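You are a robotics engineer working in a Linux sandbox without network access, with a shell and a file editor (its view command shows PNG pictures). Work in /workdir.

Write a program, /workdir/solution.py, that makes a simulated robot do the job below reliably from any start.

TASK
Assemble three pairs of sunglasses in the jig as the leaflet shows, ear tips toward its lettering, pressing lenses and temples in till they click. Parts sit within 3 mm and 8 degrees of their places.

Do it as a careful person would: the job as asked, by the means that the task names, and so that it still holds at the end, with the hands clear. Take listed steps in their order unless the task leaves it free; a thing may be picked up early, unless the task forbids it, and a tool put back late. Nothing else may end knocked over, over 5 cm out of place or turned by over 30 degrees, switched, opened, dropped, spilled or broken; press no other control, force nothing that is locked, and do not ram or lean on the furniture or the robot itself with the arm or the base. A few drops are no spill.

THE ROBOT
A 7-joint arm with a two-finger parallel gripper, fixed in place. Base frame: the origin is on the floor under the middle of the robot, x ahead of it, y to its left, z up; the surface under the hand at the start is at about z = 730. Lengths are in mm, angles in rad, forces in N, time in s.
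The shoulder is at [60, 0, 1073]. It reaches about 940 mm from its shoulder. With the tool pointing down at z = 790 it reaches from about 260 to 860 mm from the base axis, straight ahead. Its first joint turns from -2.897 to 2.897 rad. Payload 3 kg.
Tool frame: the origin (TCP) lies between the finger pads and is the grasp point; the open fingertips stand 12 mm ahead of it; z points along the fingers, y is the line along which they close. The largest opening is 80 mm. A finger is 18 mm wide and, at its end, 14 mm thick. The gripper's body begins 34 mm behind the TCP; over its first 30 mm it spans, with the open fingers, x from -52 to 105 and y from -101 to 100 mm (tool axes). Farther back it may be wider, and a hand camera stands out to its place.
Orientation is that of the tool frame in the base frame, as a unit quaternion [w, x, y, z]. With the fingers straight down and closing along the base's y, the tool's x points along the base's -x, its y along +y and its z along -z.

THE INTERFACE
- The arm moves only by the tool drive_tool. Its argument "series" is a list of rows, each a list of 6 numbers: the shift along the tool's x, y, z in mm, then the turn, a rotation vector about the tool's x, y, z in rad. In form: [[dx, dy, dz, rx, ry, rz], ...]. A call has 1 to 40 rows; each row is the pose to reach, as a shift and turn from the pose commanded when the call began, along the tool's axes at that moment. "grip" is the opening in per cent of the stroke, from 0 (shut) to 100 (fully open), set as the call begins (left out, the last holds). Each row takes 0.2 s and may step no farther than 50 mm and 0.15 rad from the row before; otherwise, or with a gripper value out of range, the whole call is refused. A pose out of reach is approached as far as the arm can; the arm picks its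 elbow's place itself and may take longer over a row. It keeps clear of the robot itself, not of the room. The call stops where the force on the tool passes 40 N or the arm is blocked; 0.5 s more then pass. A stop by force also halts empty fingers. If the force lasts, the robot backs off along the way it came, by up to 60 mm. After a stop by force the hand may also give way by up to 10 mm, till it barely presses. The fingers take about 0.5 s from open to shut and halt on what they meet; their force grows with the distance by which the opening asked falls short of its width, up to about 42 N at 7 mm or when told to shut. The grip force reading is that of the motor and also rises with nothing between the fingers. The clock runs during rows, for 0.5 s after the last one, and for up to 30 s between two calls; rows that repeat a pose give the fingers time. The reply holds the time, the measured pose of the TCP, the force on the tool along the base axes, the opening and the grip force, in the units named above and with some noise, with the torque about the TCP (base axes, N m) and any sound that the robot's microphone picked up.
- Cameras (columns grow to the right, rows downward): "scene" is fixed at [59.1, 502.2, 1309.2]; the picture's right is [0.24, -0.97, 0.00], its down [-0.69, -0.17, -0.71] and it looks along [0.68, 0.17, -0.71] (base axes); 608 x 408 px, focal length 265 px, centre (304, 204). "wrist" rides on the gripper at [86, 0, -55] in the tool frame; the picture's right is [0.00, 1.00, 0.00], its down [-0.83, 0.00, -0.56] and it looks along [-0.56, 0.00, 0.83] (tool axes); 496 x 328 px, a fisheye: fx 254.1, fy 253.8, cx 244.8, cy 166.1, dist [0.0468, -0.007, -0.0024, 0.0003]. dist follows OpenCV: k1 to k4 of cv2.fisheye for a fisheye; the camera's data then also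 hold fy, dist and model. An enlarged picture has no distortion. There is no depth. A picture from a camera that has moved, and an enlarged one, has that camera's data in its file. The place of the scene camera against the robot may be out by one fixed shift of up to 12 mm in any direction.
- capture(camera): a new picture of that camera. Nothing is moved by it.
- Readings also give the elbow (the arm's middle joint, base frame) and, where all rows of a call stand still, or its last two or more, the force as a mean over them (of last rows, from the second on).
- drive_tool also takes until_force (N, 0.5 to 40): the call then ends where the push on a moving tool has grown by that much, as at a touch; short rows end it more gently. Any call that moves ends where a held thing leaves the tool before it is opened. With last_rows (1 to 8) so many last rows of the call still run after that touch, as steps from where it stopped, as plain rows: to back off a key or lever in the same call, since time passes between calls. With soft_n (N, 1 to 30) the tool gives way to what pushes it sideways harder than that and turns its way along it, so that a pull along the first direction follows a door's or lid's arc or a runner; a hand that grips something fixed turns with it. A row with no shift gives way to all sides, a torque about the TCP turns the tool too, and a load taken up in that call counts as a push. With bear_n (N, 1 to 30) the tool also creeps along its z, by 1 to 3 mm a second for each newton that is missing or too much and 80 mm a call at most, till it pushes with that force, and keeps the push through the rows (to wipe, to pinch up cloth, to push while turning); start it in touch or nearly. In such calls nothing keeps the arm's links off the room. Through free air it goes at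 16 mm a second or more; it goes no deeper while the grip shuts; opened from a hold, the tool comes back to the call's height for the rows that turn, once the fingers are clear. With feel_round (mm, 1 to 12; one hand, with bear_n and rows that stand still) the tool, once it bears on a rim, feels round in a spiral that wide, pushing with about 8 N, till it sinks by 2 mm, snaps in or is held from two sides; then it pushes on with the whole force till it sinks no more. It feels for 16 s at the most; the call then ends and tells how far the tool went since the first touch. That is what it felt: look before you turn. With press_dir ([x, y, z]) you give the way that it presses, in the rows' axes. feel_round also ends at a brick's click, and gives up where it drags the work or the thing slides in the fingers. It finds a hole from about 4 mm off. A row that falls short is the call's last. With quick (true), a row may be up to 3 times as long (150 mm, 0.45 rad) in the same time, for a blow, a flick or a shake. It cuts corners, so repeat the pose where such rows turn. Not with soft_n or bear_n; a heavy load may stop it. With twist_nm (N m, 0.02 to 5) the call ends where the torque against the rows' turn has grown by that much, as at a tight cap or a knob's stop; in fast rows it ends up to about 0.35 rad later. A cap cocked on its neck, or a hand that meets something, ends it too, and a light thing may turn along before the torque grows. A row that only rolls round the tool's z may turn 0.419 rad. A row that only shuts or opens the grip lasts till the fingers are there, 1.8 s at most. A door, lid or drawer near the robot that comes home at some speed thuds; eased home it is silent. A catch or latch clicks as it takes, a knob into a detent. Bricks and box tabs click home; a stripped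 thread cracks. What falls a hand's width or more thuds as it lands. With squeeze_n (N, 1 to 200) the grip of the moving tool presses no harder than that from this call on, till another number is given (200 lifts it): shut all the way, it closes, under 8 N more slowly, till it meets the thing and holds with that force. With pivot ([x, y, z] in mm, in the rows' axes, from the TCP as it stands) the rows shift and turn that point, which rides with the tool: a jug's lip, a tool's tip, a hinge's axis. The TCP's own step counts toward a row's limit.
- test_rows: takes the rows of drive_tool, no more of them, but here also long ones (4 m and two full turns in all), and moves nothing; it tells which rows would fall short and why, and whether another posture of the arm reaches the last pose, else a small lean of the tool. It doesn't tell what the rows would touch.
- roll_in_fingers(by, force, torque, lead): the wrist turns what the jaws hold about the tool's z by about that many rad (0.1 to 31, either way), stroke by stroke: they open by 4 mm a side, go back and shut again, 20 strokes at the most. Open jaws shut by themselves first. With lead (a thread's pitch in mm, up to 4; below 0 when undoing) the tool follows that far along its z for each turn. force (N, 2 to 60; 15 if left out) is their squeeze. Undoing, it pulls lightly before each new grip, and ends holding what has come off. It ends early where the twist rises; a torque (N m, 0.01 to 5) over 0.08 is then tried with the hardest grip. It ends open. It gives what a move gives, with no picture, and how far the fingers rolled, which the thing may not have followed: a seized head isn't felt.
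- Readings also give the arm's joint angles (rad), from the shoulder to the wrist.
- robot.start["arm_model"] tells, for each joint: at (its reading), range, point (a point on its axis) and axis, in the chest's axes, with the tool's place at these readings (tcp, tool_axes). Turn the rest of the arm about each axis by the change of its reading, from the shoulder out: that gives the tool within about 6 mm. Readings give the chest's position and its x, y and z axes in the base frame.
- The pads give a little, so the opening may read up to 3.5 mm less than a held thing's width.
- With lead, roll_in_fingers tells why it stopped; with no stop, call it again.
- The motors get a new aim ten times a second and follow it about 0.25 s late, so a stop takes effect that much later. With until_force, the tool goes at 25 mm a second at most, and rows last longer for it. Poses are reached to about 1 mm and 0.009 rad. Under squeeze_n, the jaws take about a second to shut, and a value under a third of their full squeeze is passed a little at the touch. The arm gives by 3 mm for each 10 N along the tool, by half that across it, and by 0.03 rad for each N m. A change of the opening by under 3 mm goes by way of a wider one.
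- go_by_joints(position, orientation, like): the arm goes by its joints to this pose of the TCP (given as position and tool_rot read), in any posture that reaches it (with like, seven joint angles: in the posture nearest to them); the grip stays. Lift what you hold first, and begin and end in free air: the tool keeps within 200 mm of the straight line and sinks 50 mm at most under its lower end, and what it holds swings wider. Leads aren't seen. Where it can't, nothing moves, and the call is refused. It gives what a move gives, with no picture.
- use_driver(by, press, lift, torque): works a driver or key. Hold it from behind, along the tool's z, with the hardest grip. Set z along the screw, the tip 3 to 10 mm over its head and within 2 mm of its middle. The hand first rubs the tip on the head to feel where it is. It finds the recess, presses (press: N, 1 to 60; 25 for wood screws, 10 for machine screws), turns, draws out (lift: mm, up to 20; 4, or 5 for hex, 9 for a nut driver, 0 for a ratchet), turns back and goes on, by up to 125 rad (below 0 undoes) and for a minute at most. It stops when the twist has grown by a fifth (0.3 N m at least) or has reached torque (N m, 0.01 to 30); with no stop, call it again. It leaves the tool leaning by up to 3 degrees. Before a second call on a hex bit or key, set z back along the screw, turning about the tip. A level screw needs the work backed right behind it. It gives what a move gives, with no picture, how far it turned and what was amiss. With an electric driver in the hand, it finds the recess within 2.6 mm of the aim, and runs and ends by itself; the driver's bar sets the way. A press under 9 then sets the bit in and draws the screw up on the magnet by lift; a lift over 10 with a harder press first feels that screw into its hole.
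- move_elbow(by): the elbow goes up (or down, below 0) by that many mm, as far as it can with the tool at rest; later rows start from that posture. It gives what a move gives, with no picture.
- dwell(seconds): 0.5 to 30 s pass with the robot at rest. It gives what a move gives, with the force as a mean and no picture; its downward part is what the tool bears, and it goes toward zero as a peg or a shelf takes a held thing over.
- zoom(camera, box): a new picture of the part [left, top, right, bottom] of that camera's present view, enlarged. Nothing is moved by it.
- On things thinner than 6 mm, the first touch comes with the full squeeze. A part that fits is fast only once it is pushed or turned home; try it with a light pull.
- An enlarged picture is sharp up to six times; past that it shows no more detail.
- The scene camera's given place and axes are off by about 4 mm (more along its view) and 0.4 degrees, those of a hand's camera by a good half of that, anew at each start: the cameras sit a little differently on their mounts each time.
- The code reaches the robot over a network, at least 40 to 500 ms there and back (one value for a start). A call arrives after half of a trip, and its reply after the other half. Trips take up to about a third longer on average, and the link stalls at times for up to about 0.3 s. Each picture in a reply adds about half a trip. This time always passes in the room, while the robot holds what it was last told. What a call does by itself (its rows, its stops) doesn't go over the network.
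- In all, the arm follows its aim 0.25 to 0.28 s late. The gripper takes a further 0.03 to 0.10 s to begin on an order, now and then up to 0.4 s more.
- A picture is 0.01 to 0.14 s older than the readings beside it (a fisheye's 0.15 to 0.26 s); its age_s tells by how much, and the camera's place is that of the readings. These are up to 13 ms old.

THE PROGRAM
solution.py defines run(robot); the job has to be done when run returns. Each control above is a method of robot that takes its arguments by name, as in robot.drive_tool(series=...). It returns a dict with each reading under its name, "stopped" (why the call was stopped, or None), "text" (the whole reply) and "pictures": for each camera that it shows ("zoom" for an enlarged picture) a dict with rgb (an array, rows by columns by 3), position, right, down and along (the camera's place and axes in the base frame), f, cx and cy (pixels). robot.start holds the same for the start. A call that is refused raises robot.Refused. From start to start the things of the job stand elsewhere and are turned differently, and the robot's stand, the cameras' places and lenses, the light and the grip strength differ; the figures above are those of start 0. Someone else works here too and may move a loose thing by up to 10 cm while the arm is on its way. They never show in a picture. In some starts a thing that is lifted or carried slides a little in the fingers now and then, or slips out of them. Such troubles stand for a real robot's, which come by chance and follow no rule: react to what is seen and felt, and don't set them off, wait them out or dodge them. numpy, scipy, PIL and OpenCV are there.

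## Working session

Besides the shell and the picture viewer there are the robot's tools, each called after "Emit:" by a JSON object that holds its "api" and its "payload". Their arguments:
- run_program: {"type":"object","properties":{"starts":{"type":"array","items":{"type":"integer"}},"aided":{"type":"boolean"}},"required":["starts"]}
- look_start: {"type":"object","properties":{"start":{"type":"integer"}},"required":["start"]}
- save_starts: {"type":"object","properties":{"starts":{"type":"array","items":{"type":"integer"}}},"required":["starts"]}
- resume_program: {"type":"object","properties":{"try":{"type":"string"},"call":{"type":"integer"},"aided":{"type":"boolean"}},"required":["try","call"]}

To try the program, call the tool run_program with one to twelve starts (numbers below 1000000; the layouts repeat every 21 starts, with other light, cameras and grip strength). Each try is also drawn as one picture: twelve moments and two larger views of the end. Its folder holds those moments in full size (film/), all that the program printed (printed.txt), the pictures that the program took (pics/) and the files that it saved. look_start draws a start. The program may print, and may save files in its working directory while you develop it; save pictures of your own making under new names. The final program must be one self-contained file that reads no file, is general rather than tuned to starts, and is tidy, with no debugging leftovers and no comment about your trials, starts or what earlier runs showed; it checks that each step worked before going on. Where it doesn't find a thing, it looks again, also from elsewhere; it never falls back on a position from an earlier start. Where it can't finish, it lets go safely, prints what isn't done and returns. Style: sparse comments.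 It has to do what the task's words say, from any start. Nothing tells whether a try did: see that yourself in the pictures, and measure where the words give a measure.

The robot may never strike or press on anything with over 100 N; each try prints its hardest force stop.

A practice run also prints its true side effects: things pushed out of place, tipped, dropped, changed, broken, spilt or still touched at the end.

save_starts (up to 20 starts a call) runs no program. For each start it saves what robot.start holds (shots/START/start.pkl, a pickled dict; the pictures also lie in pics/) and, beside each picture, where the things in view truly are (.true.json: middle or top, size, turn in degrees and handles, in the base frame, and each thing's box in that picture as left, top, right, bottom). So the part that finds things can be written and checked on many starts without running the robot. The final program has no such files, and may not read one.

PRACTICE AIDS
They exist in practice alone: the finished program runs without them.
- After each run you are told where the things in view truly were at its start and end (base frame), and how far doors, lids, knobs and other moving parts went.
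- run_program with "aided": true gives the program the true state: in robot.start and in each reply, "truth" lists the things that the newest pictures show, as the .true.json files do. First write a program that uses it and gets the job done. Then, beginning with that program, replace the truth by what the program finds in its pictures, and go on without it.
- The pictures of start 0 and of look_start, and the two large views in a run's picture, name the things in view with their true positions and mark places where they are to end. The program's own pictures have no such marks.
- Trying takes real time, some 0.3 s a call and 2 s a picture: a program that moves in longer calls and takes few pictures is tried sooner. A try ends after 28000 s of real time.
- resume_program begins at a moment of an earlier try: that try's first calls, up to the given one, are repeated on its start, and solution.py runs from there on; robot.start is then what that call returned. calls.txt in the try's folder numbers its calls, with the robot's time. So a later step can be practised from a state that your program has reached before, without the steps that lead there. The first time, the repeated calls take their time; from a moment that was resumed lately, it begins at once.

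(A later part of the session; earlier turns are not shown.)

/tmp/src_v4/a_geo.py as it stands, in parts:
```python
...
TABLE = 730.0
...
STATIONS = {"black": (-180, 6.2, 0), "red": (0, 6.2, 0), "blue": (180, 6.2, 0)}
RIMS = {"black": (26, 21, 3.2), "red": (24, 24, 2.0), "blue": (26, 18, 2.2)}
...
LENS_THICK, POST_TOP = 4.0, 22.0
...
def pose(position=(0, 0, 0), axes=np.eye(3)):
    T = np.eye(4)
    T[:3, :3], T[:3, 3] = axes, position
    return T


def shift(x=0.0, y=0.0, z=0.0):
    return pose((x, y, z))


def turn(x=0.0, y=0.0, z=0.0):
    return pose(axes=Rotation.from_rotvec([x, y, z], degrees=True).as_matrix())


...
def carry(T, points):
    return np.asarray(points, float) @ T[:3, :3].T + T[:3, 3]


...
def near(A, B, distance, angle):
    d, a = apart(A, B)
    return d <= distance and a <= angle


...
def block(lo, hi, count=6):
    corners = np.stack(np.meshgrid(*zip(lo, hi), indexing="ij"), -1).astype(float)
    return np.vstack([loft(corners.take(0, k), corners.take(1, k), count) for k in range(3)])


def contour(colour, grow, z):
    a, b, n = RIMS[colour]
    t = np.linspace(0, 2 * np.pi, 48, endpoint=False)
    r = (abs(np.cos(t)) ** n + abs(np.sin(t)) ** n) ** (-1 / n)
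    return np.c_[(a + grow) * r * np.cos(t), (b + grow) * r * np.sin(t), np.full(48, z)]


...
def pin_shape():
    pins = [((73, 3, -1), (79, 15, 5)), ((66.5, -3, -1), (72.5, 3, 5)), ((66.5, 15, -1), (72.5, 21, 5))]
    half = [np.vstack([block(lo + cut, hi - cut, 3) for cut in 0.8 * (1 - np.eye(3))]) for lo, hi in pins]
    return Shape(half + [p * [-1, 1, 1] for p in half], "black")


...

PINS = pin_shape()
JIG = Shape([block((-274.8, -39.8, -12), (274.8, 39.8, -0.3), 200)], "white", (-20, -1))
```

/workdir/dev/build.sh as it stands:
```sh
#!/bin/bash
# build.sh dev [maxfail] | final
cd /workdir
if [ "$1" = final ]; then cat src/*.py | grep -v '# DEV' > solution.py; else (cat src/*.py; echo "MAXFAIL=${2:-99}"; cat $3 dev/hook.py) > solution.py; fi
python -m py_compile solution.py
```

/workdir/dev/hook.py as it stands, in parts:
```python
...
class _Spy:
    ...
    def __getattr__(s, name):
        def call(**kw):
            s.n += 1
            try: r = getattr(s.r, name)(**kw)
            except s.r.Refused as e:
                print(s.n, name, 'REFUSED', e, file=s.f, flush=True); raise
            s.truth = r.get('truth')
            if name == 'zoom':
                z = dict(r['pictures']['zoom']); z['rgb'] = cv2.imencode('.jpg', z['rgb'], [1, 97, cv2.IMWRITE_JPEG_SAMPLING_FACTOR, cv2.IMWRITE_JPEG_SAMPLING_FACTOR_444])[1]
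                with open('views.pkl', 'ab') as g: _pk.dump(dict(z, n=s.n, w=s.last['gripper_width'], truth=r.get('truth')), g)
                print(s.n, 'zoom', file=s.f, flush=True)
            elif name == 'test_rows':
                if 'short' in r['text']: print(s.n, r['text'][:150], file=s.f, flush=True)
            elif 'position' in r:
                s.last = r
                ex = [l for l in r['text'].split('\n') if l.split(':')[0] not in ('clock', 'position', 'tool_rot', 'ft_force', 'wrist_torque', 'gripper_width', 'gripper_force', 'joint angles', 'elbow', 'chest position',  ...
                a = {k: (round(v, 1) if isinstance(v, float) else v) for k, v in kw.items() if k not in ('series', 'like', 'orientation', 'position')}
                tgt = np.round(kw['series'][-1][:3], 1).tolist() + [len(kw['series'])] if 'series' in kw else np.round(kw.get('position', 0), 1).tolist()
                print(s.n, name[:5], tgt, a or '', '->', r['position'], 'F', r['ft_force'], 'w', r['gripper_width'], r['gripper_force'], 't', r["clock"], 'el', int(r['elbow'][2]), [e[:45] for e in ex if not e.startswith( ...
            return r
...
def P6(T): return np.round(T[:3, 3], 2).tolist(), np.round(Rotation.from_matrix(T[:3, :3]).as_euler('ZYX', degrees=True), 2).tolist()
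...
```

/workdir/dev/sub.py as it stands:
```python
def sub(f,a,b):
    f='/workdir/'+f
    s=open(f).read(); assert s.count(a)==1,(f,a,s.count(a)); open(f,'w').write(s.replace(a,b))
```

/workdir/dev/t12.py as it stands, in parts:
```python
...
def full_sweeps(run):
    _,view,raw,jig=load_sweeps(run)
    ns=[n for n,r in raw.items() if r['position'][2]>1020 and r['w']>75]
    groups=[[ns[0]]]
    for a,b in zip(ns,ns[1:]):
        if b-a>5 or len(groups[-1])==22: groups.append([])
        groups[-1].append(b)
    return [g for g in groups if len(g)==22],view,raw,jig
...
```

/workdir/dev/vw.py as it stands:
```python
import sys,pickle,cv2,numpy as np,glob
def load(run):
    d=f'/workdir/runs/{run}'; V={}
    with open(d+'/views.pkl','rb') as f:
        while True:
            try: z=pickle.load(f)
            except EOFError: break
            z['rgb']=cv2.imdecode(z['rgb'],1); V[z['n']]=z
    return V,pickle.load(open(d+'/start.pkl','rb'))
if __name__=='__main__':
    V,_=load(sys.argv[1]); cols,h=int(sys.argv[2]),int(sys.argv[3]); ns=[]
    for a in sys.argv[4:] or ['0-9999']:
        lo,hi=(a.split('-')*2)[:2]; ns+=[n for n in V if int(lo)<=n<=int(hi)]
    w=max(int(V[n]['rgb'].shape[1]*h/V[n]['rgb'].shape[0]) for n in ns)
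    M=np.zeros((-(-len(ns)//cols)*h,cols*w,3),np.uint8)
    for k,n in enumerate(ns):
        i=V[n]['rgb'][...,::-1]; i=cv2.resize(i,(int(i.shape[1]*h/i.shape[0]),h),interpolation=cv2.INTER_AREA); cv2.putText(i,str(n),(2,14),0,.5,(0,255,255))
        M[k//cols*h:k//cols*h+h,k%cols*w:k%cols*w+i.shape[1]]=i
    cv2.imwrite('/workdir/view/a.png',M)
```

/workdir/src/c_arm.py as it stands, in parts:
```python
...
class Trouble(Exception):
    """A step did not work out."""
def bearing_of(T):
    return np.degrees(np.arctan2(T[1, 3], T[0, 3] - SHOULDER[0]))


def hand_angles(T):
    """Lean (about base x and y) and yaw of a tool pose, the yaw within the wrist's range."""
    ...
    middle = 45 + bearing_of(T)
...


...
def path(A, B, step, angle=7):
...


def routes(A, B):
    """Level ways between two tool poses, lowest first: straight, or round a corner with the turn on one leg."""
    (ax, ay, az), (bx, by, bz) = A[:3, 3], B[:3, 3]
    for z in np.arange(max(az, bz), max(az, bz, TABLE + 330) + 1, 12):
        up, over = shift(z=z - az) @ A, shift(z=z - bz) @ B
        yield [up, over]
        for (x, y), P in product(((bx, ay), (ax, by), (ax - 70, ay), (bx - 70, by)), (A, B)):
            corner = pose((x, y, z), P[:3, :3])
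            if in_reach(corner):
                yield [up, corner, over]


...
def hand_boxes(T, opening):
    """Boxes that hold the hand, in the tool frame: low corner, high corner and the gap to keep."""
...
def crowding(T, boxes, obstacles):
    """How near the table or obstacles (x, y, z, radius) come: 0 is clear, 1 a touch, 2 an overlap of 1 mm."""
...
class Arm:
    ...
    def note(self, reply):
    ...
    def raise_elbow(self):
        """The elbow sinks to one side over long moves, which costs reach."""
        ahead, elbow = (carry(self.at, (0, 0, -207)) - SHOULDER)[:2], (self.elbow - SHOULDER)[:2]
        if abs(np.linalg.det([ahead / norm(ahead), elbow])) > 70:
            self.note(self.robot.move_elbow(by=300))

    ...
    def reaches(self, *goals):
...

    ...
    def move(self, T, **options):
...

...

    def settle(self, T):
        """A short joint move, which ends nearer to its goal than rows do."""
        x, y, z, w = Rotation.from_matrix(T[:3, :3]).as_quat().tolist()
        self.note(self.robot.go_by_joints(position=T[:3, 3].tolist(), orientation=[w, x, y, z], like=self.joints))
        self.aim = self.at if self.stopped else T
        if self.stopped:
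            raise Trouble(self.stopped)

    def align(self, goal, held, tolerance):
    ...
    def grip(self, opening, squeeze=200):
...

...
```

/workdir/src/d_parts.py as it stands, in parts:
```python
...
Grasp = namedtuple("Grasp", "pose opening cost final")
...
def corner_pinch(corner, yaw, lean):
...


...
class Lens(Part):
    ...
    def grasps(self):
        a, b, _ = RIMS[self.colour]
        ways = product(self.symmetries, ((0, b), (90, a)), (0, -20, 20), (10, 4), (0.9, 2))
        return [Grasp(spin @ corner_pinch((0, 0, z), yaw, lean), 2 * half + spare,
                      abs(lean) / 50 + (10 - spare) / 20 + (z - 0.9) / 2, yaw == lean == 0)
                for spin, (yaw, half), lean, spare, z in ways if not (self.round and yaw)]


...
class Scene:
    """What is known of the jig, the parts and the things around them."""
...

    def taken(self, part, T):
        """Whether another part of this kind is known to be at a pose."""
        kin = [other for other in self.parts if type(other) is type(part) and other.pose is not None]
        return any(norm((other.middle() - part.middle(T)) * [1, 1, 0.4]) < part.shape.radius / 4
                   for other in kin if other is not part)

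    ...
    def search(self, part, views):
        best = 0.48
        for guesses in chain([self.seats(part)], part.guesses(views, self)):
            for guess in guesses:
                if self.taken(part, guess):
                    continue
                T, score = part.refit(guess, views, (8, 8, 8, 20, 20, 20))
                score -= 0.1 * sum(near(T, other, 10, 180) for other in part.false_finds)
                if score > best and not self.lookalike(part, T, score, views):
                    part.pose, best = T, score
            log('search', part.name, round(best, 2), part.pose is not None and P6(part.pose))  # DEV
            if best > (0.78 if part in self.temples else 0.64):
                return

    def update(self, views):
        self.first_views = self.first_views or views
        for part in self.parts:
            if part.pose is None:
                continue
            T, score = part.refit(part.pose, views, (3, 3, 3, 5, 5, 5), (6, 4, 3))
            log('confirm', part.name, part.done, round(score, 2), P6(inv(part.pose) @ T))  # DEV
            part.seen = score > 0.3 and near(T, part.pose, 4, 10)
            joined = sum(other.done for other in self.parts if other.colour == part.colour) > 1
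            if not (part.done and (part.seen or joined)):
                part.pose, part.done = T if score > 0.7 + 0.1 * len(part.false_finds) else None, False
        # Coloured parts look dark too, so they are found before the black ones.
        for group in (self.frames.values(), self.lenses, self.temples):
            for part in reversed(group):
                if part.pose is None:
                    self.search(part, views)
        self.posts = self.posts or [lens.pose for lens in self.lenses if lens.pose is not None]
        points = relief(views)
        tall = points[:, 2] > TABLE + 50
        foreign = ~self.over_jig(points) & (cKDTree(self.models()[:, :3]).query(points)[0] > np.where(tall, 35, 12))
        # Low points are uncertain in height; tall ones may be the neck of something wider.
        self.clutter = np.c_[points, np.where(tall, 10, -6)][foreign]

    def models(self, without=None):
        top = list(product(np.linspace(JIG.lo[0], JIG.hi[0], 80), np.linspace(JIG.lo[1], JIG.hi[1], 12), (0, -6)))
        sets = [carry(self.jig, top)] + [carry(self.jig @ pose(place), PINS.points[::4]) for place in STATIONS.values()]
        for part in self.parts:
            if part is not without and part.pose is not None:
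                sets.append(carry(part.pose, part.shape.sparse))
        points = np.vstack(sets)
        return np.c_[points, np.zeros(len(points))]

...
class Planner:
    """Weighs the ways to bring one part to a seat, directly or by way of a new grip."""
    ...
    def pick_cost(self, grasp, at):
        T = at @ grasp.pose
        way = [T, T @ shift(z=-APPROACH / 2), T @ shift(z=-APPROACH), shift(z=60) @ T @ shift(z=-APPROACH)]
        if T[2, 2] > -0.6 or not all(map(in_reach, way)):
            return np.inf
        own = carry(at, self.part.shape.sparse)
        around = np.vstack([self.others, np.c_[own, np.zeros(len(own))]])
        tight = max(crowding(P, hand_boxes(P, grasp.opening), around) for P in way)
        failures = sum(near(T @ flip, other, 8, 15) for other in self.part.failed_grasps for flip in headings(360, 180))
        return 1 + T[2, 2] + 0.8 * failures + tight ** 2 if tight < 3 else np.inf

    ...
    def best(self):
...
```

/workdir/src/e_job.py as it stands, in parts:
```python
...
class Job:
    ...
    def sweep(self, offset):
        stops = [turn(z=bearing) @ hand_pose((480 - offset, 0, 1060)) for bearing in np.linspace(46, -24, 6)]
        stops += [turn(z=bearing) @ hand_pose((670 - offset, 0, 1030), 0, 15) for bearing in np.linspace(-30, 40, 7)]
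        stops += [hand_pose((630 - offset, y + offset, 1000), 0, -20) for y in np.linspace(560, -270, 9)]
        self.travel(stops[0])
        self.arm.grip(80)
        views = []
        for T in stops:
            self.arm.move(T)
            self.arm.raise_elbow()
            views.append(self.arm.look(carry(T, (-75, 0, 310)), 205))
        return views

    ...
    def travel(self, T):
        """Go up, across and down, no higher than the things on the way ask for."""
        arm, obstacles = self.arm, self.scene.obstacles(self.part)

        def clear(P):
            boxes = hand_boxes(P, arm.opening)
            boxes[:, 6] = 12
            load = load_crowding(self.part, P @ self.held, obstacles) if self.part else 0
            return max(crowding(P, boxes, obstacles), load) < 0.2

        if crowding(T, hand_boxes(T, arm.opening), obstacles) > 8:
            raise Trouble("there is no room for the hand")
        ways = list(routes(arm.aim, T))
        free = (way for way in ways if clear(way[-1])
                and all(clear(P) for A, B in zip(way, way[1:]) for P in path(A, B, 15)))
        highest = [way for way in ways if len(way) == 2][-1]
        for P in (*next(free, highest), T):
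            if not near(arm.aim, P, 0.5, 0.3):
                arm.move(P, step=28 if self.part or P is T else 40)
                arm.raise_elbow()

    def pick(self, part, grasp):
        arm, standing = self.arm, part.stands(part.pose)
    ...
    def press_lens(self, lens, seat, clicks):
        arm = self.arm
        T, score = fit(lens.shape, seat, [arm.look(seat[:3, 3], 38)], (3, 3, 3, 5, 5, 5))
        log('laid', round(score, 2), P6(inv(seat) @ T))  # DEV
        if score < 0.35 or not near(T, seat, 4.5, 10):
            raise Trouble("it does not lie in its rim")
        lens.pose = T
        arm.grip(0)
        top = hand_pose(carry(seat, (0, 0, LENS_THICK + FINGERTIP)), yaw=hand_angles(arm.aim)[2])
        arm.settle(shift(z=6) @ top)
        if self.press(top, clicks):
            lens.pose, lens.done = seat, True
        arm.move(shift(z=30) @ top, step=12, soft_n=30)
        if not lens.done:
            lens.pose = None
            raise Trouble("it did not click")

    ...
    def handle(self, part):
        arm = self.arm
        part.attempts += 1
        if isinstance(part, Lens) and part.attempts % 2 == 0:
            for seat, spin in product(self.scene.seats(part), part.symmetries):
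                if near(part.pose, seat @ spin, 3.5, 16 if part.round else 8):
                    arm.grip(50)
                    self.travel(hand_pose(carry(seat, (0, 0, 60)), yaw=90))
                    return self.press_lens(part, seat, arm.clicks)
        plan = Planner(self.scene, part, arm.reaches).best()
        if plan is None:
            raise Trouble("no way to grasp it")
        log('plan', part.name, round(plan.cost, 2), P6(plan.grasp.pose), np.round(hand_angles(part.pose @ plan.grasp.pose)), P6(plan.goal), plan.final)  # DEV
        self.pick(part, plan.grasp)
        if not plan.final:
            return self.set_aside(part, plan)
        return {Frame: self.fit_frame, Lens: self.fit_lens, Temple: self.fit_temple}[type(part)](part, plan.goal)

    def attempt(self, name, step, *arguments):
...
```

```bash
cd /workdir && cat > dev/met.py <<'E'
import sys,re; sys.path.insert(0,'/workdir/dev')
from vw import load
import numpy as np
for run in sys.argv[2:]:
    raw,_=load(run); L=open(f'/workdir/runs/{run}/trace.txt').read().split('\n')
    for i,l in enumerate(L):
        if 'TROUBLE' in l and sys.argv[1] in l:
            name=' '.join(l.split()[2:4])
            j=max(k for k in range(i) if L[k].startswith('# plan'))
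            z=[k for k in range(j,i) if L[k].endswith('zoom')]
            if not z: continue
            n=int(L[z[0]].split()[0])
            f=[L[k] for k in range(z[0],i) if 'until_force' in L[k]]
            if not f: continue
            pos=np.array(eval(re.search(r'-> (\[.*?\])',f[0]).group(1)))
            t=min(raw[n]['truth'],key=lambda t:np.linalg.norm(np.array(t['centre'])-pos)+100*(name.split()[1] not in t['name']))
            print(run,n,name,'hand',re.search(r'\) (\[[-. \d]*\]) \(',L[j]).group(1),L[z[0]+1][2:14],'at',pos,re.search(r'F (\[.*?\])',f[0]).group(1),'true',t['centre'],t['yaw'],t['tilt'])
E
python dev/met.py met 026_start22 026_start23 026_start30 026_start33
```

```text
026_start22 1981 orange lens hand [ 0.  0. 58.] locate 0.94  at [580.   28.4 754.4] [-0.2, -0.6, 1.2] true [580.0, 30.0, 732.0] 58.0 180
026_start22 2133 orange lens hand [ 0.  0. 58.] locate 0.9 ( at [580.8  28.8 754.3] [-0.3, 0.3, -0.9] true [580.0, 30.0, 732.0] 58.0 180
026_start22 2285 orange lens hand [  0.   0. -32.] locate 0.87  at [580.3  29.9 752. ] [-0.9, 0.1, 3.5] true [580.0, 30.0, 732.0] 58.0 180
026_start22 2439 orange lens hand [ 11.  17. -32.] locate 0.98  at [578.6  30.5 752.8] [-0.8, -1.0, 0.3] true [580.0, 30.0, 732.0] 58.0 180
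026_start22 2592 orange lens hand [-17.  11.  58.] locate 0.78  at [579.1  28.7 754.4] [0.0, 0.0, 0.0] true [580.0, 30.0, 732.0] 58.0 180
026_start22 2745 orange lens hand [ 0.  0. 58.] locate 0.89  at [580.6  29.1 754.3] [0.5, 1.1, 0.8] true [580.0, 30.0, 732.0] 58.0 180
026_start22 2897 orange lens hand [  0.   0. 148.] locate 0.98  at [580.8  29.5 752.5] [1.0, 0.6, -0.5] true [580.0, 30.0, 732.0] 58.0 180
026_start23 700 orange lens hand [19.  7. 77.] locate 0.97  at [658.6 133.7 765.6] [0.3, 0.2, 1.3] true [655.0, 130.0, 748.0] -103.0 13
026_start23 782 orange lens hand [19.  7. 77.] locate 0.96  at [659.2 133.2 765.6] [0.0, -0.3, 2.4] true [656.0, 131.0, 748.0] -103.0 13
026_start30 504 green lens hand [ 0.  0. 87.] locate 0.99  at [569. 299. 752.] [-0.2, -0.4, 0.5] true [568.0, 299.0, 732.0] -92.0 0
026_start30 583 green lens hand [ 0.  0. 88.] locate 1.0 ( at [568.4 299.9 752. ] [0.4, -0.3, 0.0] true [568.0, 299.0, 732.0] -92.0 0
026_start33 769 orange lens hand [ 0.  0. 90.] locate 1.0 ( at [626.8  46.4 760.4] [-0.3, 0.2, -0.7] true [627.0, 47.0, 744.0] -90.0 0
026_start33 848 orange lens hand [ 0.  0. 90.] locate 1.0 ( at [626.9  46.  760.4] [-0.2, 0.7, -0.3] true [627.0, 47.0, 744.0] -90.0 0
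```

```bash
cd /workdir && python dev/vw.py 026_start22 3 400 1981 2285 2439 && cp view/a.png view/b1.png && python dev/vw.py 026_start30 1 400 504 && cp view/a.png view/b2.png && python dev/vw.py 026_start33 1 400 769 && cp view/a.png view/b3.png && python dev/vw.py 026_start37 1 400 631 && python - <<'E'
import cv2,numpy as np
r=lambda n:cv2.imread(f'/workdir/view/{n}.png')
cv2.imwrite('/workdir/view/a.png',np.vstack([r('b1'),np.hstack([r('b2'),r('b3'),r('a')])]))
E
```

```text
(no output)
```

View /workdir/view/a.png

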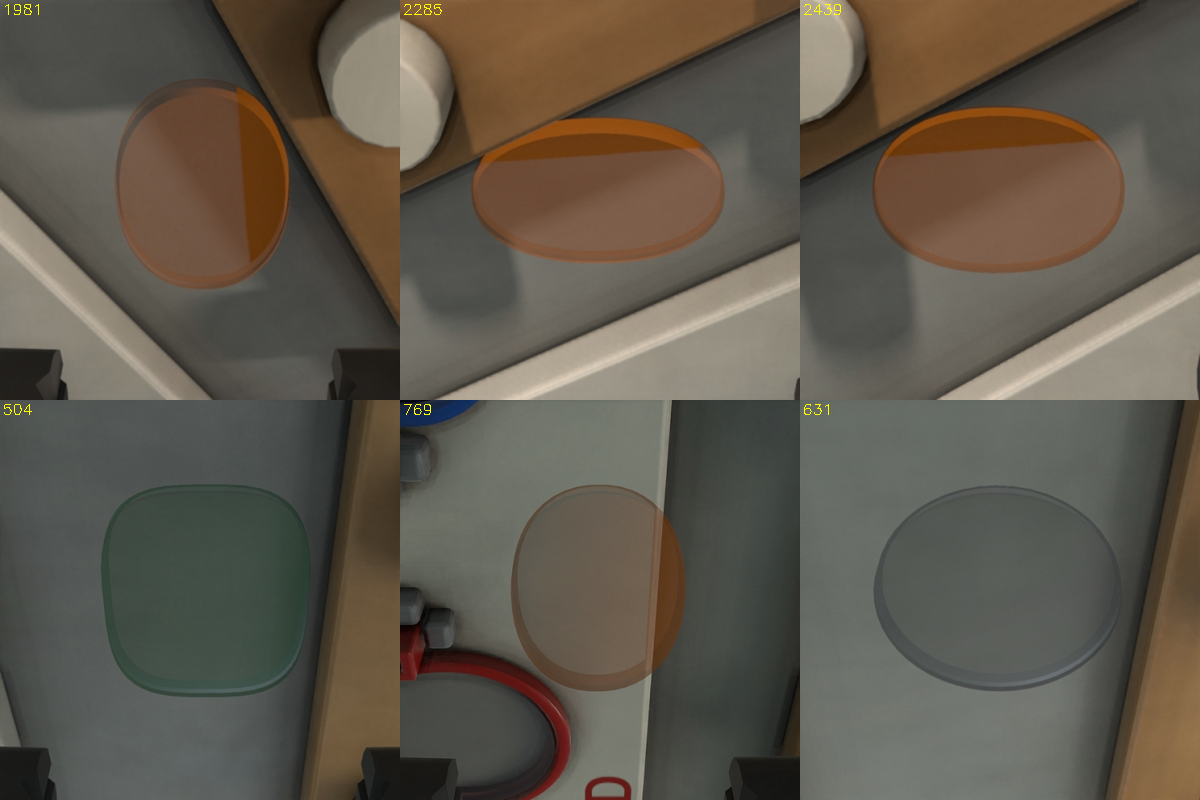

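```bash
cd /workdir && python - <<'E'
import json,glob,numpy as np
for d in sorted(glob.glob('shots/*'),key=lambda s:int(s.split('/')[1]))[:20]:
    f=glob.glob(d+'/pics/*scene.true.json')[0]; t=json.load(open(f))
    t=t if isinstance(t,list) else t.get('things',t)
    if d.endswith('/0'): print([ (x['name']) for x in t]); print([x for x in t if 'lens' in x['name']][-1])
    L=np.array([x['centre'] for x in t if 'lens' in x['name'] and max(x['size'])<100])
    B=[x for x in t if 470<max(x['size'])<490]
    O=[(x['name'][:12],x['centre'],x['size']) for x in t if 490<max(x['size'])<700 and 700<x['centre'][0]<790]
    J=[x for x in t if 'jig' in x['name']][0]
    print(d,len(L),np.round(L.mean(0),1),np.ptp(L[:,0]),[(b['centre'],b['yaw']) for b in B],J['centre'][:2],O)
E
cat dev/t12.py dev/t14.py dev/t17.py | head -120
```

```text
['black frame front', 'red frame front', 'blue frame front', 'square sun lens', 'square sun lens', 'round sun lens', 'round sun lens', 'oval sun lens', 'oval sun lens', 'black temple', 'black temple', 'red temple', 'red temple', 'blue temple', 'blue temple', 'lens board']
{'name': 'lens board', 'centre': [574.0, 226.0, 741.0], 'size': [480.0, 44.0, 22.0], 'yaw': -89.0, 'tilt': 0, 'foot_top_z': [730.0, 752.0], 'box': [361, 217, 558, 264]}
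exec(open('/workdir/dev/replay.py').read())
def full_sweeps(run):
    _,view,raw,jig=load_sweeps(run)
    ns=[n for n,r in raw.items() if r['position'][2]>1020 and r['w']>75]
    groups=[[ns[0]]]
    for a,b in zip(ns,ns[1:]):
        if b-a>5 or len(groups[-1])==22: groups.append([])
        groups[-1].append(b)
    return [g for g in groups if len(g)==22],view,raw,jig
def fallen(raw,g):
    out={}
    for n in g:
        for t in raw[n]['truth'] or []:
            if 'temple' in t['name'] and t['centre'][2]<780: out[t['name']+str(t['centre'])]=t
    return list(out.values())
if __name__=='__main__':
    ims=[];seen=set()
    for run in ('019_start3','019_start1','019_start4','019_start6'):
        S,view,raw,jig=full_sweeps(run)
        for k,g in enumerate(S):
            for t in fallen(raw,g):
                key=(run,t['name'],tuple(t['centre']))
                if key in seen: continue
                seen.add(key); print(run,k,{a:b for a,b in t.items() if a not in ('box','boxes','name')},t['name'])
                vs=sorted((view(n) for n in g),key=lambda v:norm(v.project(np.array(t['centre']))-248))
                ims+=crops(vs[:1],t['centre'],110,330)
    while len(ims)%4: ims.append(ims[0]*0)
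    cv2.imwrite('view/a.png',np.vstack([np.hstack(ims[i:i+4]) for i in range(0,len(ims),4)]))
__name__='x'; exec(open('/workdir/dev/t12.py').read())
import time,warnings; warnings.simplefilter('ignore')
L=[]
def log(*a): L.append(a)
def late_scene(run,k):
    S,view,raw,jig=full_sweeps(run); sc=Scene(); sc.jig=jig; sc.area=(sc.area[0],(jig[1,3]-460,jig[1,3]+520))
    sc.first_views=[view(n) for n in S[0]]; V=[view(n) for n in S[k]]
    for f in sc.frames.values(): f.pose=jig@pose(STATIONS[f.colour]); f.done=True
    for l in sc.lenses: l.pose=sc.seats(l)[0]; l.done=True
    return sc,V,fallen(raw,S[k])
__name__='x'; exec(open('/workdir/dev/t14.py').read())
import glob
# all sweeps with a lens off its post and out of its seat
cases=[];ims=[]
for d in sorted(glob.glob('runs/02[01]_*')):
    run=d[5:]; S,view,raw,jig=full_sweeps(run); seen=set()
    for k,g in enumerate(S):
        for n in g:
            for t in raw[n]['truth'] or []:
                c=t['centre']
                if 'sun lens' in t['name'] and not (abs(c[2]-754)<.6 and t['tilt']<2) and not (abs(c[2]-746)<.6 and t['tilt']<2 and abs(c[0]-660)<2):
                    key=(t['name'],tuple(np.round(np.array(c)/8)))
                    if key in seen: continue
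                    seen.add(key); cases.append((run,k,t['name'],c,t['yaw'],t['tilt'])); print(cases[-1])
                    vs=sorted((view(n) for n in g),key=lambda v:norm(v.project(np.array(c))-248)); ims+=crops(vs[:1],c,70,200)
pickle.dump(cases,open('dev/lenscases.pkl','wb'))
while len(ims)%6: ims.append(ims[0]*0)
cv2.imwrite('view/a.png',np.vstack([np.hstack(ims[i:i+6]) for i in range(0,len(ims),6)]))Traceback (most recent call last):
  File "<stdin>", line 9, in <module>
IndexError: list index out of range
```

```bash
cd /workdir && python - <<'E'
import json,glob,numpy as np
for d in sorted(glob.glob('shots/*'),key=lambda s:int(s.split('/')[1]))[:20]:
    f=glob.glob(d+'/pics/*scene.true.json')[0]; t=json.load(open(f))
    t=t if isinstance(t,list) else t.get('things',t)
    L=np.array([x['centre'] for x in t if 'lens' in x['name'] and max(x['size'])<100])
    B=[x for x in t if 470<max(x['size'])<490]
    a=np.polyfit(L[:,1],L[:,0],1)
    print(d[6:],len(L),np.round(L.mean(0)[:2]-B[0]['centre'][:2],1),B[0]['centre'][0],B[0]['yaw'],round(-90-np.degrees(a[0]),1),end=' | ')
E
cat dev/replay.py; python dev/vw.py 026_start22 1 600 12
```

```text
0 6 [0. 0.] 574.0 -89.0 -89.5 | 1 6 [0.  0.5] 548.0 -94.0 -94.0 | exec(open('/workdir/dev/lib.py').read())
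import re,os
def log(*a): print('  ',*a)
def first_scene(run,quiet=True):
    global log
    txt=open(f'/workdir/runs/{run}/trace.txt').read()
    m=re.search(r'# mount (\[.*?\]) jig \((\[.*?\]), (\[.*?\])',txt); err,p,e=[eval(g) for g in m.groups()]
    V,mt,raw=views_of(run,err)
    j=Job.__new__(Job); j.scene=sc=Scene(); sc.jig=pose(p)@turn(z=e[0]); j.part=None
    l=log
    if quiet: log=lambda *a:None
    sc.update(list(V.values())[:21]); log=l
    return j,V,raw
def topview(sc,out=None):
    im=np.full((600*1,1100,3),255,np.uint8)
    for pts,col in ((sc.models(),None),(sc.clutter,1)):
        for x,y,z,r in pts[np.argsort(pts[:,2])]:
            c=(170,170,170) if col is None else cv2.applyColorMap(np.uint8([[np.clip((z-730)*3,0,255)]]),cv2.COLORMAP_JET)[0,0].tolist()
            cv2.circle(im,(int(700-y),int(950-x)),1+(col is not None),c,-1)
    return im
def crops(vs,p,r=60,s=300):
    out=[]
    for v in vs:
        if v.shows(p):
            u,w=v.project(np.array(p,float)).astype(int); im=cv2.copyMakeBorder(v.rgb[...,::-1].astype(np.uint8),r,r,r,r,0)
            out.append(cv2.resize(im[w:w+2*r,u:u+2*r],(s,s),interpolation=cv2.INTER_CUBIC))
    return out
def load_sweeps(run):
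    """views of the sweeps only"""
    txt=open(f'/workdir/runs/{run}/trace.txt').read()
    err,p,e=[eval(g) for g in re.search(r'# mount (\[.*?\]) jig \((\[.*?\]), (\[.*?\])',txt).groups()]
    raw,start=load(run)
    w,x,y,z=start['tool_rot']; at=pose(start['position'],Rotation.from_quat([x,y,z,w]).as_matrix())
    m=Mount(inv(at)@camera_pose(start['pictures']['wrist'])); m.error=from_row(np.array(err))
    ns=[n for n,r in raw.items() if r['position'][2]>1020 and r['w']>75]
    k=21 if run<'015' else 22
    return [ns[i:i+k] for i in range(0,len(ns),k)],(lambda n: View(raw[n],m,raw[n]['w'])),raw,pose(p)@turn(z=e[0])
def run_views(run):
    txt=open(f'/workdir/runs/{run}/trace.txt').read()
    m=re.search(r'# mount (\[.*?\]) jig \((\[.*?\]), (\[.*?\])',txt); err,p,e=[eval(g) for g in m.groups()]
    V,mt,raw=views_of(run,err); return V,raw,pose(p)@turn(z=e[0])
def sweeps(V):
    ns=[n for n,v in V.items() if v.tool[2,3]>985]; return [ns[i:i+21] for i in range(0,len(ns),21)]Traceback (most recent call last):
  File "<stdin>", line 8, in <module>
IndexError: list index out of range
Traceback (most recent call last):
  File "/workdir/dev/vw.py", line 14, in <module>
    w=max(int(V[n]['rgb'].shape[1]*h/V[n]['rgb'].shape[0]) for n in ns)
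ValueError: max() iterable argument is empty
```

View /workdir/view/a.png

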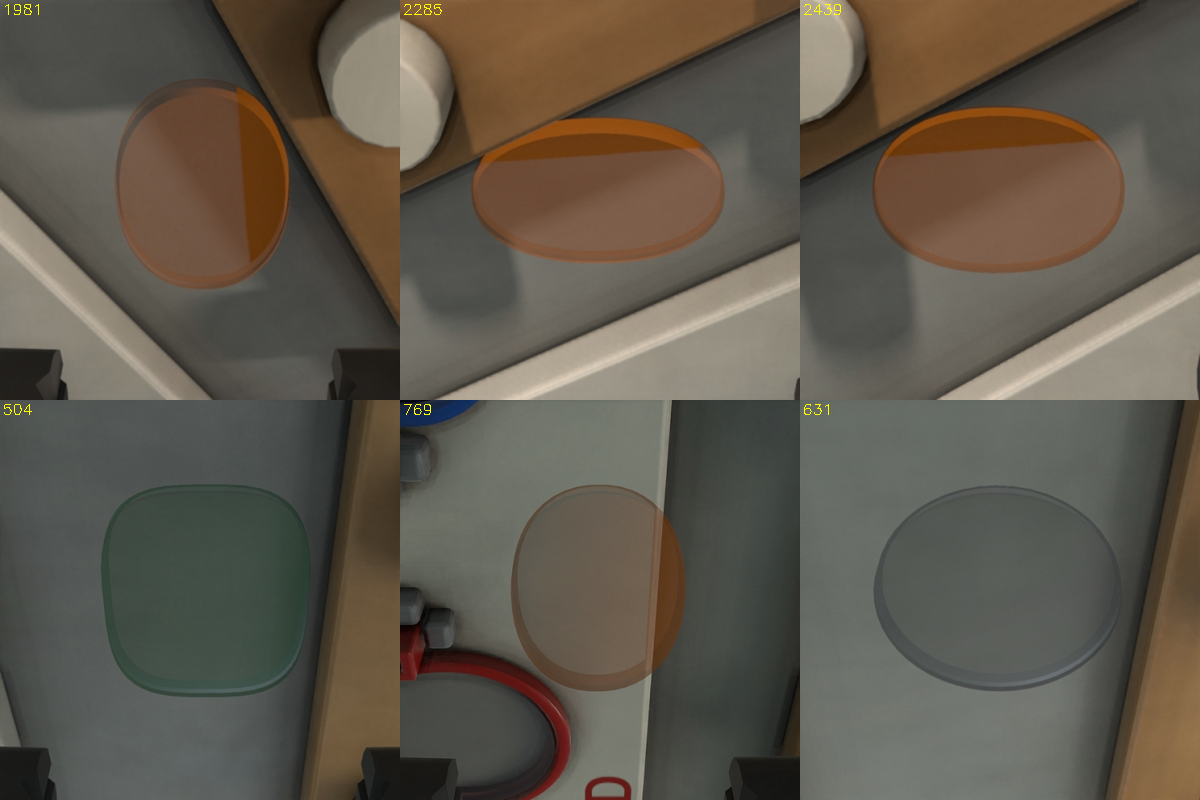

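```bash
cd /workdir && rm -rf /tmp/src_v5 && cp -r src /tmp/src_v5 && python - <<'E'
import sys; sys.path.insert(0,'dev')
from sub import sub
# posture
sub('src/c_arm.py','''def routes(A, B):''','''def lifted(T, z):
    """A pose raised to a height, or as near to it as the arm reaches."""
    return next(filter(in_reach, (shift(z=rise) @ T for rise in np.arange(z - T[2, 3], 0, -12))), T)


def routes(A, B):''')
sub('src/c_arm.py','up, over = shift(z=z - az) @ A, shift(z=z - bz) @ B','up, over = lifted(A, z), lifted(B, z)')
sub('src/c_arm.py','''        """The elbow sinks to one side over long moves, which costs reach."""''','''        """Over long moves the elbow sinks to one side and the wrist winds up, which costs reach."""''')
sub('src/c_arm.py','elbow])) > 70:','elbow])) > 70 or abs(self.joints[4]) > 0.7:')
sub('src/c_arm.py','''    def settle(self, T):
        """A short joint move, which ends nearer to its goal than rows do."""
        x, y, z, w = Rotation.from_matrix(T[:3, :3]).as_quat().tolist()
        self.note(self.robot.go_by_joints(position=T[:3, 3].tolist(), orientation=[w, x, y, z], like=self.joints))
        self.aim = self.at if self.stopped else T
        if self.stopped:
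            raise Trouble(self.stopped)
''','''    def settle(self, T, like=None):
        """A short joint move, which ends nearer to its goal than rows do."""
        x, y, z, w = Rotation.from_matrix(T[:3, :3]).as_quat().tolist()
        position, like = T[:3, 3].tolist(), like or self.joints
        self.note(self.robot.go_by_joints(position=position, orientation=[w, x, y, z], like=like))
        self.aim = self.at if self.stopped else T
        if self.stopped:
            raise Trouble(self.stopped)

    def swing(self, T):
        """A joint move through free air that ends with the elbow up and the wrist straight."""
        bearing = float(np.radians(bearing_of(T)))
        self.settle(T, [bearing, 0, 0, 2, 0, 1, bearing])
''')
sub('src/e_job.py','''        self.travel(stops[0])
        self.arm.grip(80)
        views = []
        for T in stops:
            self.arm.move(T)
            self.arm.raise_elbow()
''','''        if not self.attempt("rising", self.travel, stops[0]) and self.arm.at[2, 3] < TABLE + 110:
            raise Trouble("the hand is held down")
        self.arm.grip(80)
        views = []
        for T in stops:
            self.arm.swing(T)
''')
sub('src/e_job.py','''        for P in (*next(free, highest), T):
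            if not near(arm.aim, P, 0.5, 0.3):
                arm.move(P, step=28 if self.part or P is T else 40)
                arm.raise_elbow()
''','''        for P in (*next(free, highest), T):
            if not near(arm.aim, P, 0.5, 0.3):
                arm.raise_elbow()
                arm.move(P, step=28 if self.part or P is T else 40)
        arm.raise_elbow()
''')
# board
sub('src/a_geo.py','''PINS = pin_shape()
''','''PINS = pin_shape()
# One post of the lens board, seen from its top, with its share of the board.
POST = np.vstack([block((-40, -22, -POST_TOP), (40, 22, -12), 27)] + [contour("red", -12, z)[::2] for z in (0, -6)])
''')
sub('src/d_parts.py','''        self.posts = self.posts or [lens.pose for lens in self.lenses if lens.pose is not None]
''','''        self.find_posts()
''')
sub('src/d_parts.py','''    def taken(self, part, T):''','''    def find_posts(self):
        found = [lens.pose[:3, 3] for lens in self.lenses if lens.pose is not None]
        tops = np.array([top for top in found if abs(top[2] - TABLE - POST_TOP) < 2.5])
        if len(tops) >= max(2, len(self.posts)):
            heading = np.degrees(np.arctan2(1, np.polyfit(tops[:, 1], tops[:, 0], 1)[0]))
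            self.posts = [pose(top) @ turn(z=heading) for top in tops]

    def taken(self, part, T):''')
sub('src/d_parts.py','''        top = list(product(np.linspace(JIG.lo[0], JIG.hi[0], 80), np.linspace(JIG.lo[1], JIG.hi[1], 12), (0, -6)))
        sets = [carry(self.jig, top)] + [carry(self.jig @ pose(place), PINS.points[::4]) for place in STATIONS.values()]
''','''        top = list(product(np.linspace(JIG.lo[0], JIG.hi[0], 80), np.linspace(JIG.lo[1], JIG.hi[1], 12), (0, -6)))
        sets = [carry(self.jig, top), carry(self.jig, JIG.sparse)] + [carry(post, POST) for post in self.posts]
        sets += [carry(self.jig @ pose(place), PINS.sparse) for place in STATIONS.values()]
''')
# grasps
sub('src/d_parts.py','''        a, b, _ = RIMS[self.colour]
        ways = product(self.symmetries, ((0, b), (90, a)), (0, -20, 20), (10, 4), (0.9, 2))
        return [Grasp(spin @ corner_pinch((0, 0, z), yaw, lean), 2 * half + spare,
                      abs(lean) / 50 + (10 - spare) / 20 + (z - 0.9) / 2, yaw == lean == 0)
                for spin, (yaw, half), lean, spare, z in ways if not (self.round and yaw)]
''','''        found = []
        for yaw, lean, spare, z in product(range(0, 360, 15), (0, -20, 20), (10, 4), (0.9, 2)):
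            width = np.ptp(carry(turn(z=-yaw), contour(self.colour, 0, 0))[:, 1])
            askew = not self.round and yaw % 90 > 0
            cost = abs(lean) / 50 + (10 - spare) / 20 + (z - 0.9) / 2 + 0.3 * askew
            final = lean == 0 and yaw * len(self.symmetries) % 360 == 0
            found.append(Grasp(corner_pinch((0, 0, z), yaw, lean), width + spare, cost, final))
        return found
''')
sub('src/d_parts.py','''        tight = max(crowding(P, hand_boxes(P, grasp.opening), around) for P in way)
''','''        closing = crowding(T, hand_boxes(T, grasp.opening - 10), self.others)
        tight = max(closing, *(crowding(P, hand_boxes(P, grasp.opening), around) for P in way))
''')
sub('src/d_parts.py','if best > (0.78 if part in self.temples else 0.64):','if best > (0.64 if part.home is None and part not in self.temples else 0.78):')
sub('src/e_job.py','''        if plan is None:
            raise''','''        if plan is None:
            part.false_finds.append(part.pose)
            raise''')
sub('src/e_job.py','if near(part.pose, seat @ spin, 3.5, 16 if part.round else 8):','if near(part.pose, seat @ spin, 4, 19 if part.round else 12):')
sub('src/e_job.py','not near(T, seat, 4.5, 10):','not near(T, seat, 5, 14):')
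sub('dev/hook.py',"'el', int(r['elbow'][2]),","'el', int(r['elbow'][2]), 'j', *np.round(r['joint angles'], 1)[[0, 4]],")
E
cat dev/lib.py; dev/build.sh dev; python - <<'E'
exec(open('/workdir/dev/lib.py').read())
print(PINS.sparse.shape, JIG.sparse.shape, POST.shape); print(np.round(PINS.sparse[(PINS.sparse[:,0]>0)&(PINS.sparse[:,2]>3)&(PINS.sparse[:,1]<4)],1).tolist())
E
```

```text
import glob,sys,pickle,json
sys.path.insert(0,'/workdir/dev')
from vw import load
for _f in sorted(glob.glob('/workdir/src/*.py')): exec(compile(open(_f).read(),_f,'exec'))
def P6(T): return np.round(T[:3, 3], 2).tolist(), np.round(Rotation.from_matrix(T[:3, :3]).as_euler('ZYX', degrees=True), 2).tolist()
def views_of(run,err=None):
    V,start=load(run)
    w,x,y,z=start['tool_rot']; at=pose(start['position'],Rotation.from_quat([x,y,z,w]).as_matrix())
    if 'wrist' not in start['pictures']:
        start=pickle.load(open('/workdir/shots/0/start.pkl','rb')); w,x,y,z=start['tool_rot']; at=pose(start['position'],Rotation.from_quat([x,y,z,w]).as_matrix())
    m=Mount(inv(at)@camera_pose(start['pictures']['wrist']))
    if err is not None: m.error=from_row(np.array(err))
    return {n:View(v,m,v['w']) for n,v in V.items()},m,V
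ERR0=[-0.72,1.75,2.5,0.0047,-0.0028,0.002]
def draw(v,items,im=None):
    im=v.rgb[...,::-1].astype(np.uint8).copy() if im is None else im
    for k,(shape,T) in enumerate(items):
        p,n=v.outline(shape,T)
        if len(p):
            for u in v.project(carry(T,p)): cv2.circle(im,tuple(int(a) for a in np.round(u*8)),6,(0,255,0),-1,cv2.LINE_AA,3)
    return im
def show(ims,cols,h=None,out='/workdir/view/a.png'):
    h=h or ims[0].shape[0]
    ims=[cv2.resize(i,(int(i.shape[1]*h/i.shape[0]),h),interpolation=cv2.INTER_AREA) for i in ims]
    w=max(i.shape[1] for i in ims); M=np.zeros((-(-len(ims)//cols)*h,cols*w,3),np.uint8)
    for k,i in enumerate(ims): M[k//cols*h:k//cols*h+h,k%cols*w:k%cols*w+i.shape[1]]=i if i.ndim==3 else i[...,None]
    cv2.imwrite(out,M)
S12=(0,2,3,5,7,8,9,11,14,16,17,19)
def truths(raw):
    d={}
    for v in raw.values():
        for t in v['truth'] or []: d[(t['name'],tuple(t['centre']))]=t
    return list(d.values())
import time
(146, 3) (848, 3) (372, 3)
[[67.3, -2.2, 5.0], [67.3, 0.0, 5.0], [67.3, 3.0, 4.2], [71.7, -2.2, 5.0], [71.7, 0.0, 5.0], [69.5, 3.0, 4.2], [72.5, -2.2, 4.2], [72.5, 2.2, 4.2], [73.8, 3.8, 5.0], [76.0, 3.8, 5.0], [78.2, 3.8, 5.0]]
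```

```bash
cd /workdir && export OMP_NUM_THREADS=1 OPENBLAS_NUM_THREADS=1 && cat > dev/t20.py <<'E'
__name__='x'; exec(open('/workdir/dev/t14.py').read())
def scene_before(run,call):
    S,view,raw,jig=full_sweeps(run); sc=Scene(); sc.jig=jig; sc.area=(sc.area[0],(jig[1,3]-460,jig[1,3]+520))
    sc.update([view(n) for n in S[0]])
    g=[g for g in S if g[-1]<call][-1]
    for p in sc.parts[:9]: p.home=p.pose
    for f in sc.frames.values(): f.pose=jig@pose(STATIONS[f.colour]); f.done=True
    sc.update([view(n) for n in g])
    return sc,raw,g
for run,call,p in eval(sys.argv[1]):
    sc,raw,g=scene_before('026_start%d'%run,call)
    l=min((l for l in sc.lenses if l.pose is not None),key=lambda l:norm(l.pose[:2,3]-p)); t=time.time()
    plan=Planner(sc,l,lambda *a:True).best()
    print(run,l.name,P6(l.pose),len(sc.posts),plan and (round(plan.cost,2),np.round(hand_angles(l.pose@plan.grasp.pose)),round(plan.grasp.opening),plan.final),round(time.time()-t,1),flush=True)
E
grep -n "no way" runs/026_start33/trace.txt | head -2; sed -n "$(grep -n 'no way' runs/026_start33/trace.txt | head -1 | cut -d: -f1),+1p" runs/026_start33/trace.txt | cut -c1-60;  grep -A1 "plan green lens 2.07" runs/026_start22/trace.txt | cut -c1-200; grep -A1 "plan orange lens 1.35" runs/026_start23/trace.txt | cut -c1-100
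```

```text
1243:# TROUBLE orange lens no way to grasp it
1328:# TROUBLE orange lens no way to grasp it
# TROUBLE orange lens no way to grasp it
1007 drive [-20.5, 0.0, -56.4, 2]  -> [629.5, -269.7, 1058.3
# plan green lens 2.07 ([0.0, 0.0, 14.3], [180.0, 0.0, 180.0]) [-1. -9. 93.] ([660.7, 270.58, 743.99], [90.01, 0.0, 0.0]) True
580 drive [0.0, 0.0, -0.0, 1] {'grip': 65.0, 'squeeze_n': 200} -> [628.3, -269.7, 1000.2] F [-0.8, -0.2, 0.0] w 51.7 0.1 t 828.7 el 1364 
# plan orange lens 1.35 ([0.0, 0.0, 13.2], [-90.0, 0.0, 180.0]) [  1. -20. 187.] ([423.56, 35.49, 73
945 drive [0.0, 0.0, -0.0, 1] {'grip': 77.5, 'squeeze_n': 200} -> [627.5, -268.2, 1003.6] F [0.7, -0
```

```bash
cd /workdir && export OMP_NUM_THREADS=1 OPENBLAS_NUM_THREADS=1 && (python dev/t20.py "[(22,1981,(580,30)),(22,580,(660,270)),(23,700,(655,130)),(30,504,(568,299))]" & python dev/t20.py "[(33,769,(627,47)),(33,1007,(640,-28)),(34,1074,(573,-58)),(37,627,(557,167))]"; wait)
```

```text
33 grey lens ([554.3, 106.06, 751.97], [89.25, 0.37, -1.2]) 6 (np.float64(0.03), array([-0., -1., 89.]), 58, True) 3.6
22 orange lens ([580.44, 29.83, 730.0], [57.54, 0.0, 0.0]) 6 (np.float64(1.64), array([  0.,   0., -17.]), 61, False) 31.1
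33 orange lens ([640.08, -27.81, 746.84], [90.23, -0.19, -0.74]) 6 (np.float64(0.01), array([  0.,  -1., -90.]), 46, True) 1.0
22 green lens ([662.03, 271.13, 744.56], [91.2, 1.36, -10.19]) 6 (np.float64(5.09), array([-2., 10.,  1.]), 56, False) 24.8
23 orange lens ([532.66, 103.93, 751.89], [92.89, 0.15, -2.33]) 6 (np.float64(0.04), array([ -0.,  -2., -87.]), 46, True) 0.7
34 orange lens ([573.01, -57.77, 730.0], [90.08, 0.0, 0.0]) 6 (np.float64(1.3), array([0., 0., 0.]), 62, False) 27.5
30 green lens ([568.7, 299.61, 730.0], [87.41, 0.0, 0.0]) 6 (np.float64(1.3), array([  0.,   0., 177.]), 62, False) 26.7
Still running in the background as job /tmp/bash_jobs.1000/ba86ce3fe896 (pid 7185).
```

```bash
cd /workdir && sleep 45; cat /tmp/bash_jobs.1000/ba86ce3fe896/stdout | tail -1; export OMP_NUM_THREADS=1 OPENBLAS_NUM_THREADS=1; python - <<'E'
__name__='x'; exec(open('/workdir/dev/t14.py').read())
for r in (33,23):
    S,view,raw,jig=full_sweeps('026_start%d'%r); print([(g[0],g[-1]) for g in S][:9])
E
grep -n "search orange" runs/026_start33/trace.txt | head -20 | cut -c1-120
```

```text
37 grey lens ([556.92, 166.82, 730.0], [90.47, 0.0, 0.0]) 6 (np.float64(0.12), array([0., 0., 0.]), 58, True) 2.1
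[(6, 69), (139, 202), (398, 461), (548, 611), (779, 842), (858, 921), (943, 1006), (1012, 1075), (1281, 1344)]
[(6, 71), (112, 175), (354, 418), (710, 773)]
96:# search orange lens 0.48 False
97:# search orange lens 0.93 ([554.6, -53.75, 752.23], [90.0, 0.26, 0.5])
98:# search orange lens 0.48 False
99:# search orange lens 0.88 ([554.03, 186.23, 752.15], [90.0, 0.18, -0.92])
941:# search orange lens 0.48 False
942:# search orange lens 0.48 False
943:# search orange lens 0.48 False
944:# search orange lens 0.48 False
945:# search orange lens 0.48 False
946:# search orange lens 0.94 ([627.01, 46.59, 742.0], [90.05, 0.0, 0.0])
1242:# search orange lens 0.74 ([657.7, -20.86, 742.88], [-93.61, -4.75, -15.56])
```

```bash
cd /workdir && dev/build.sh dev 40 dev/injn.py
```

```text
(no output)
```

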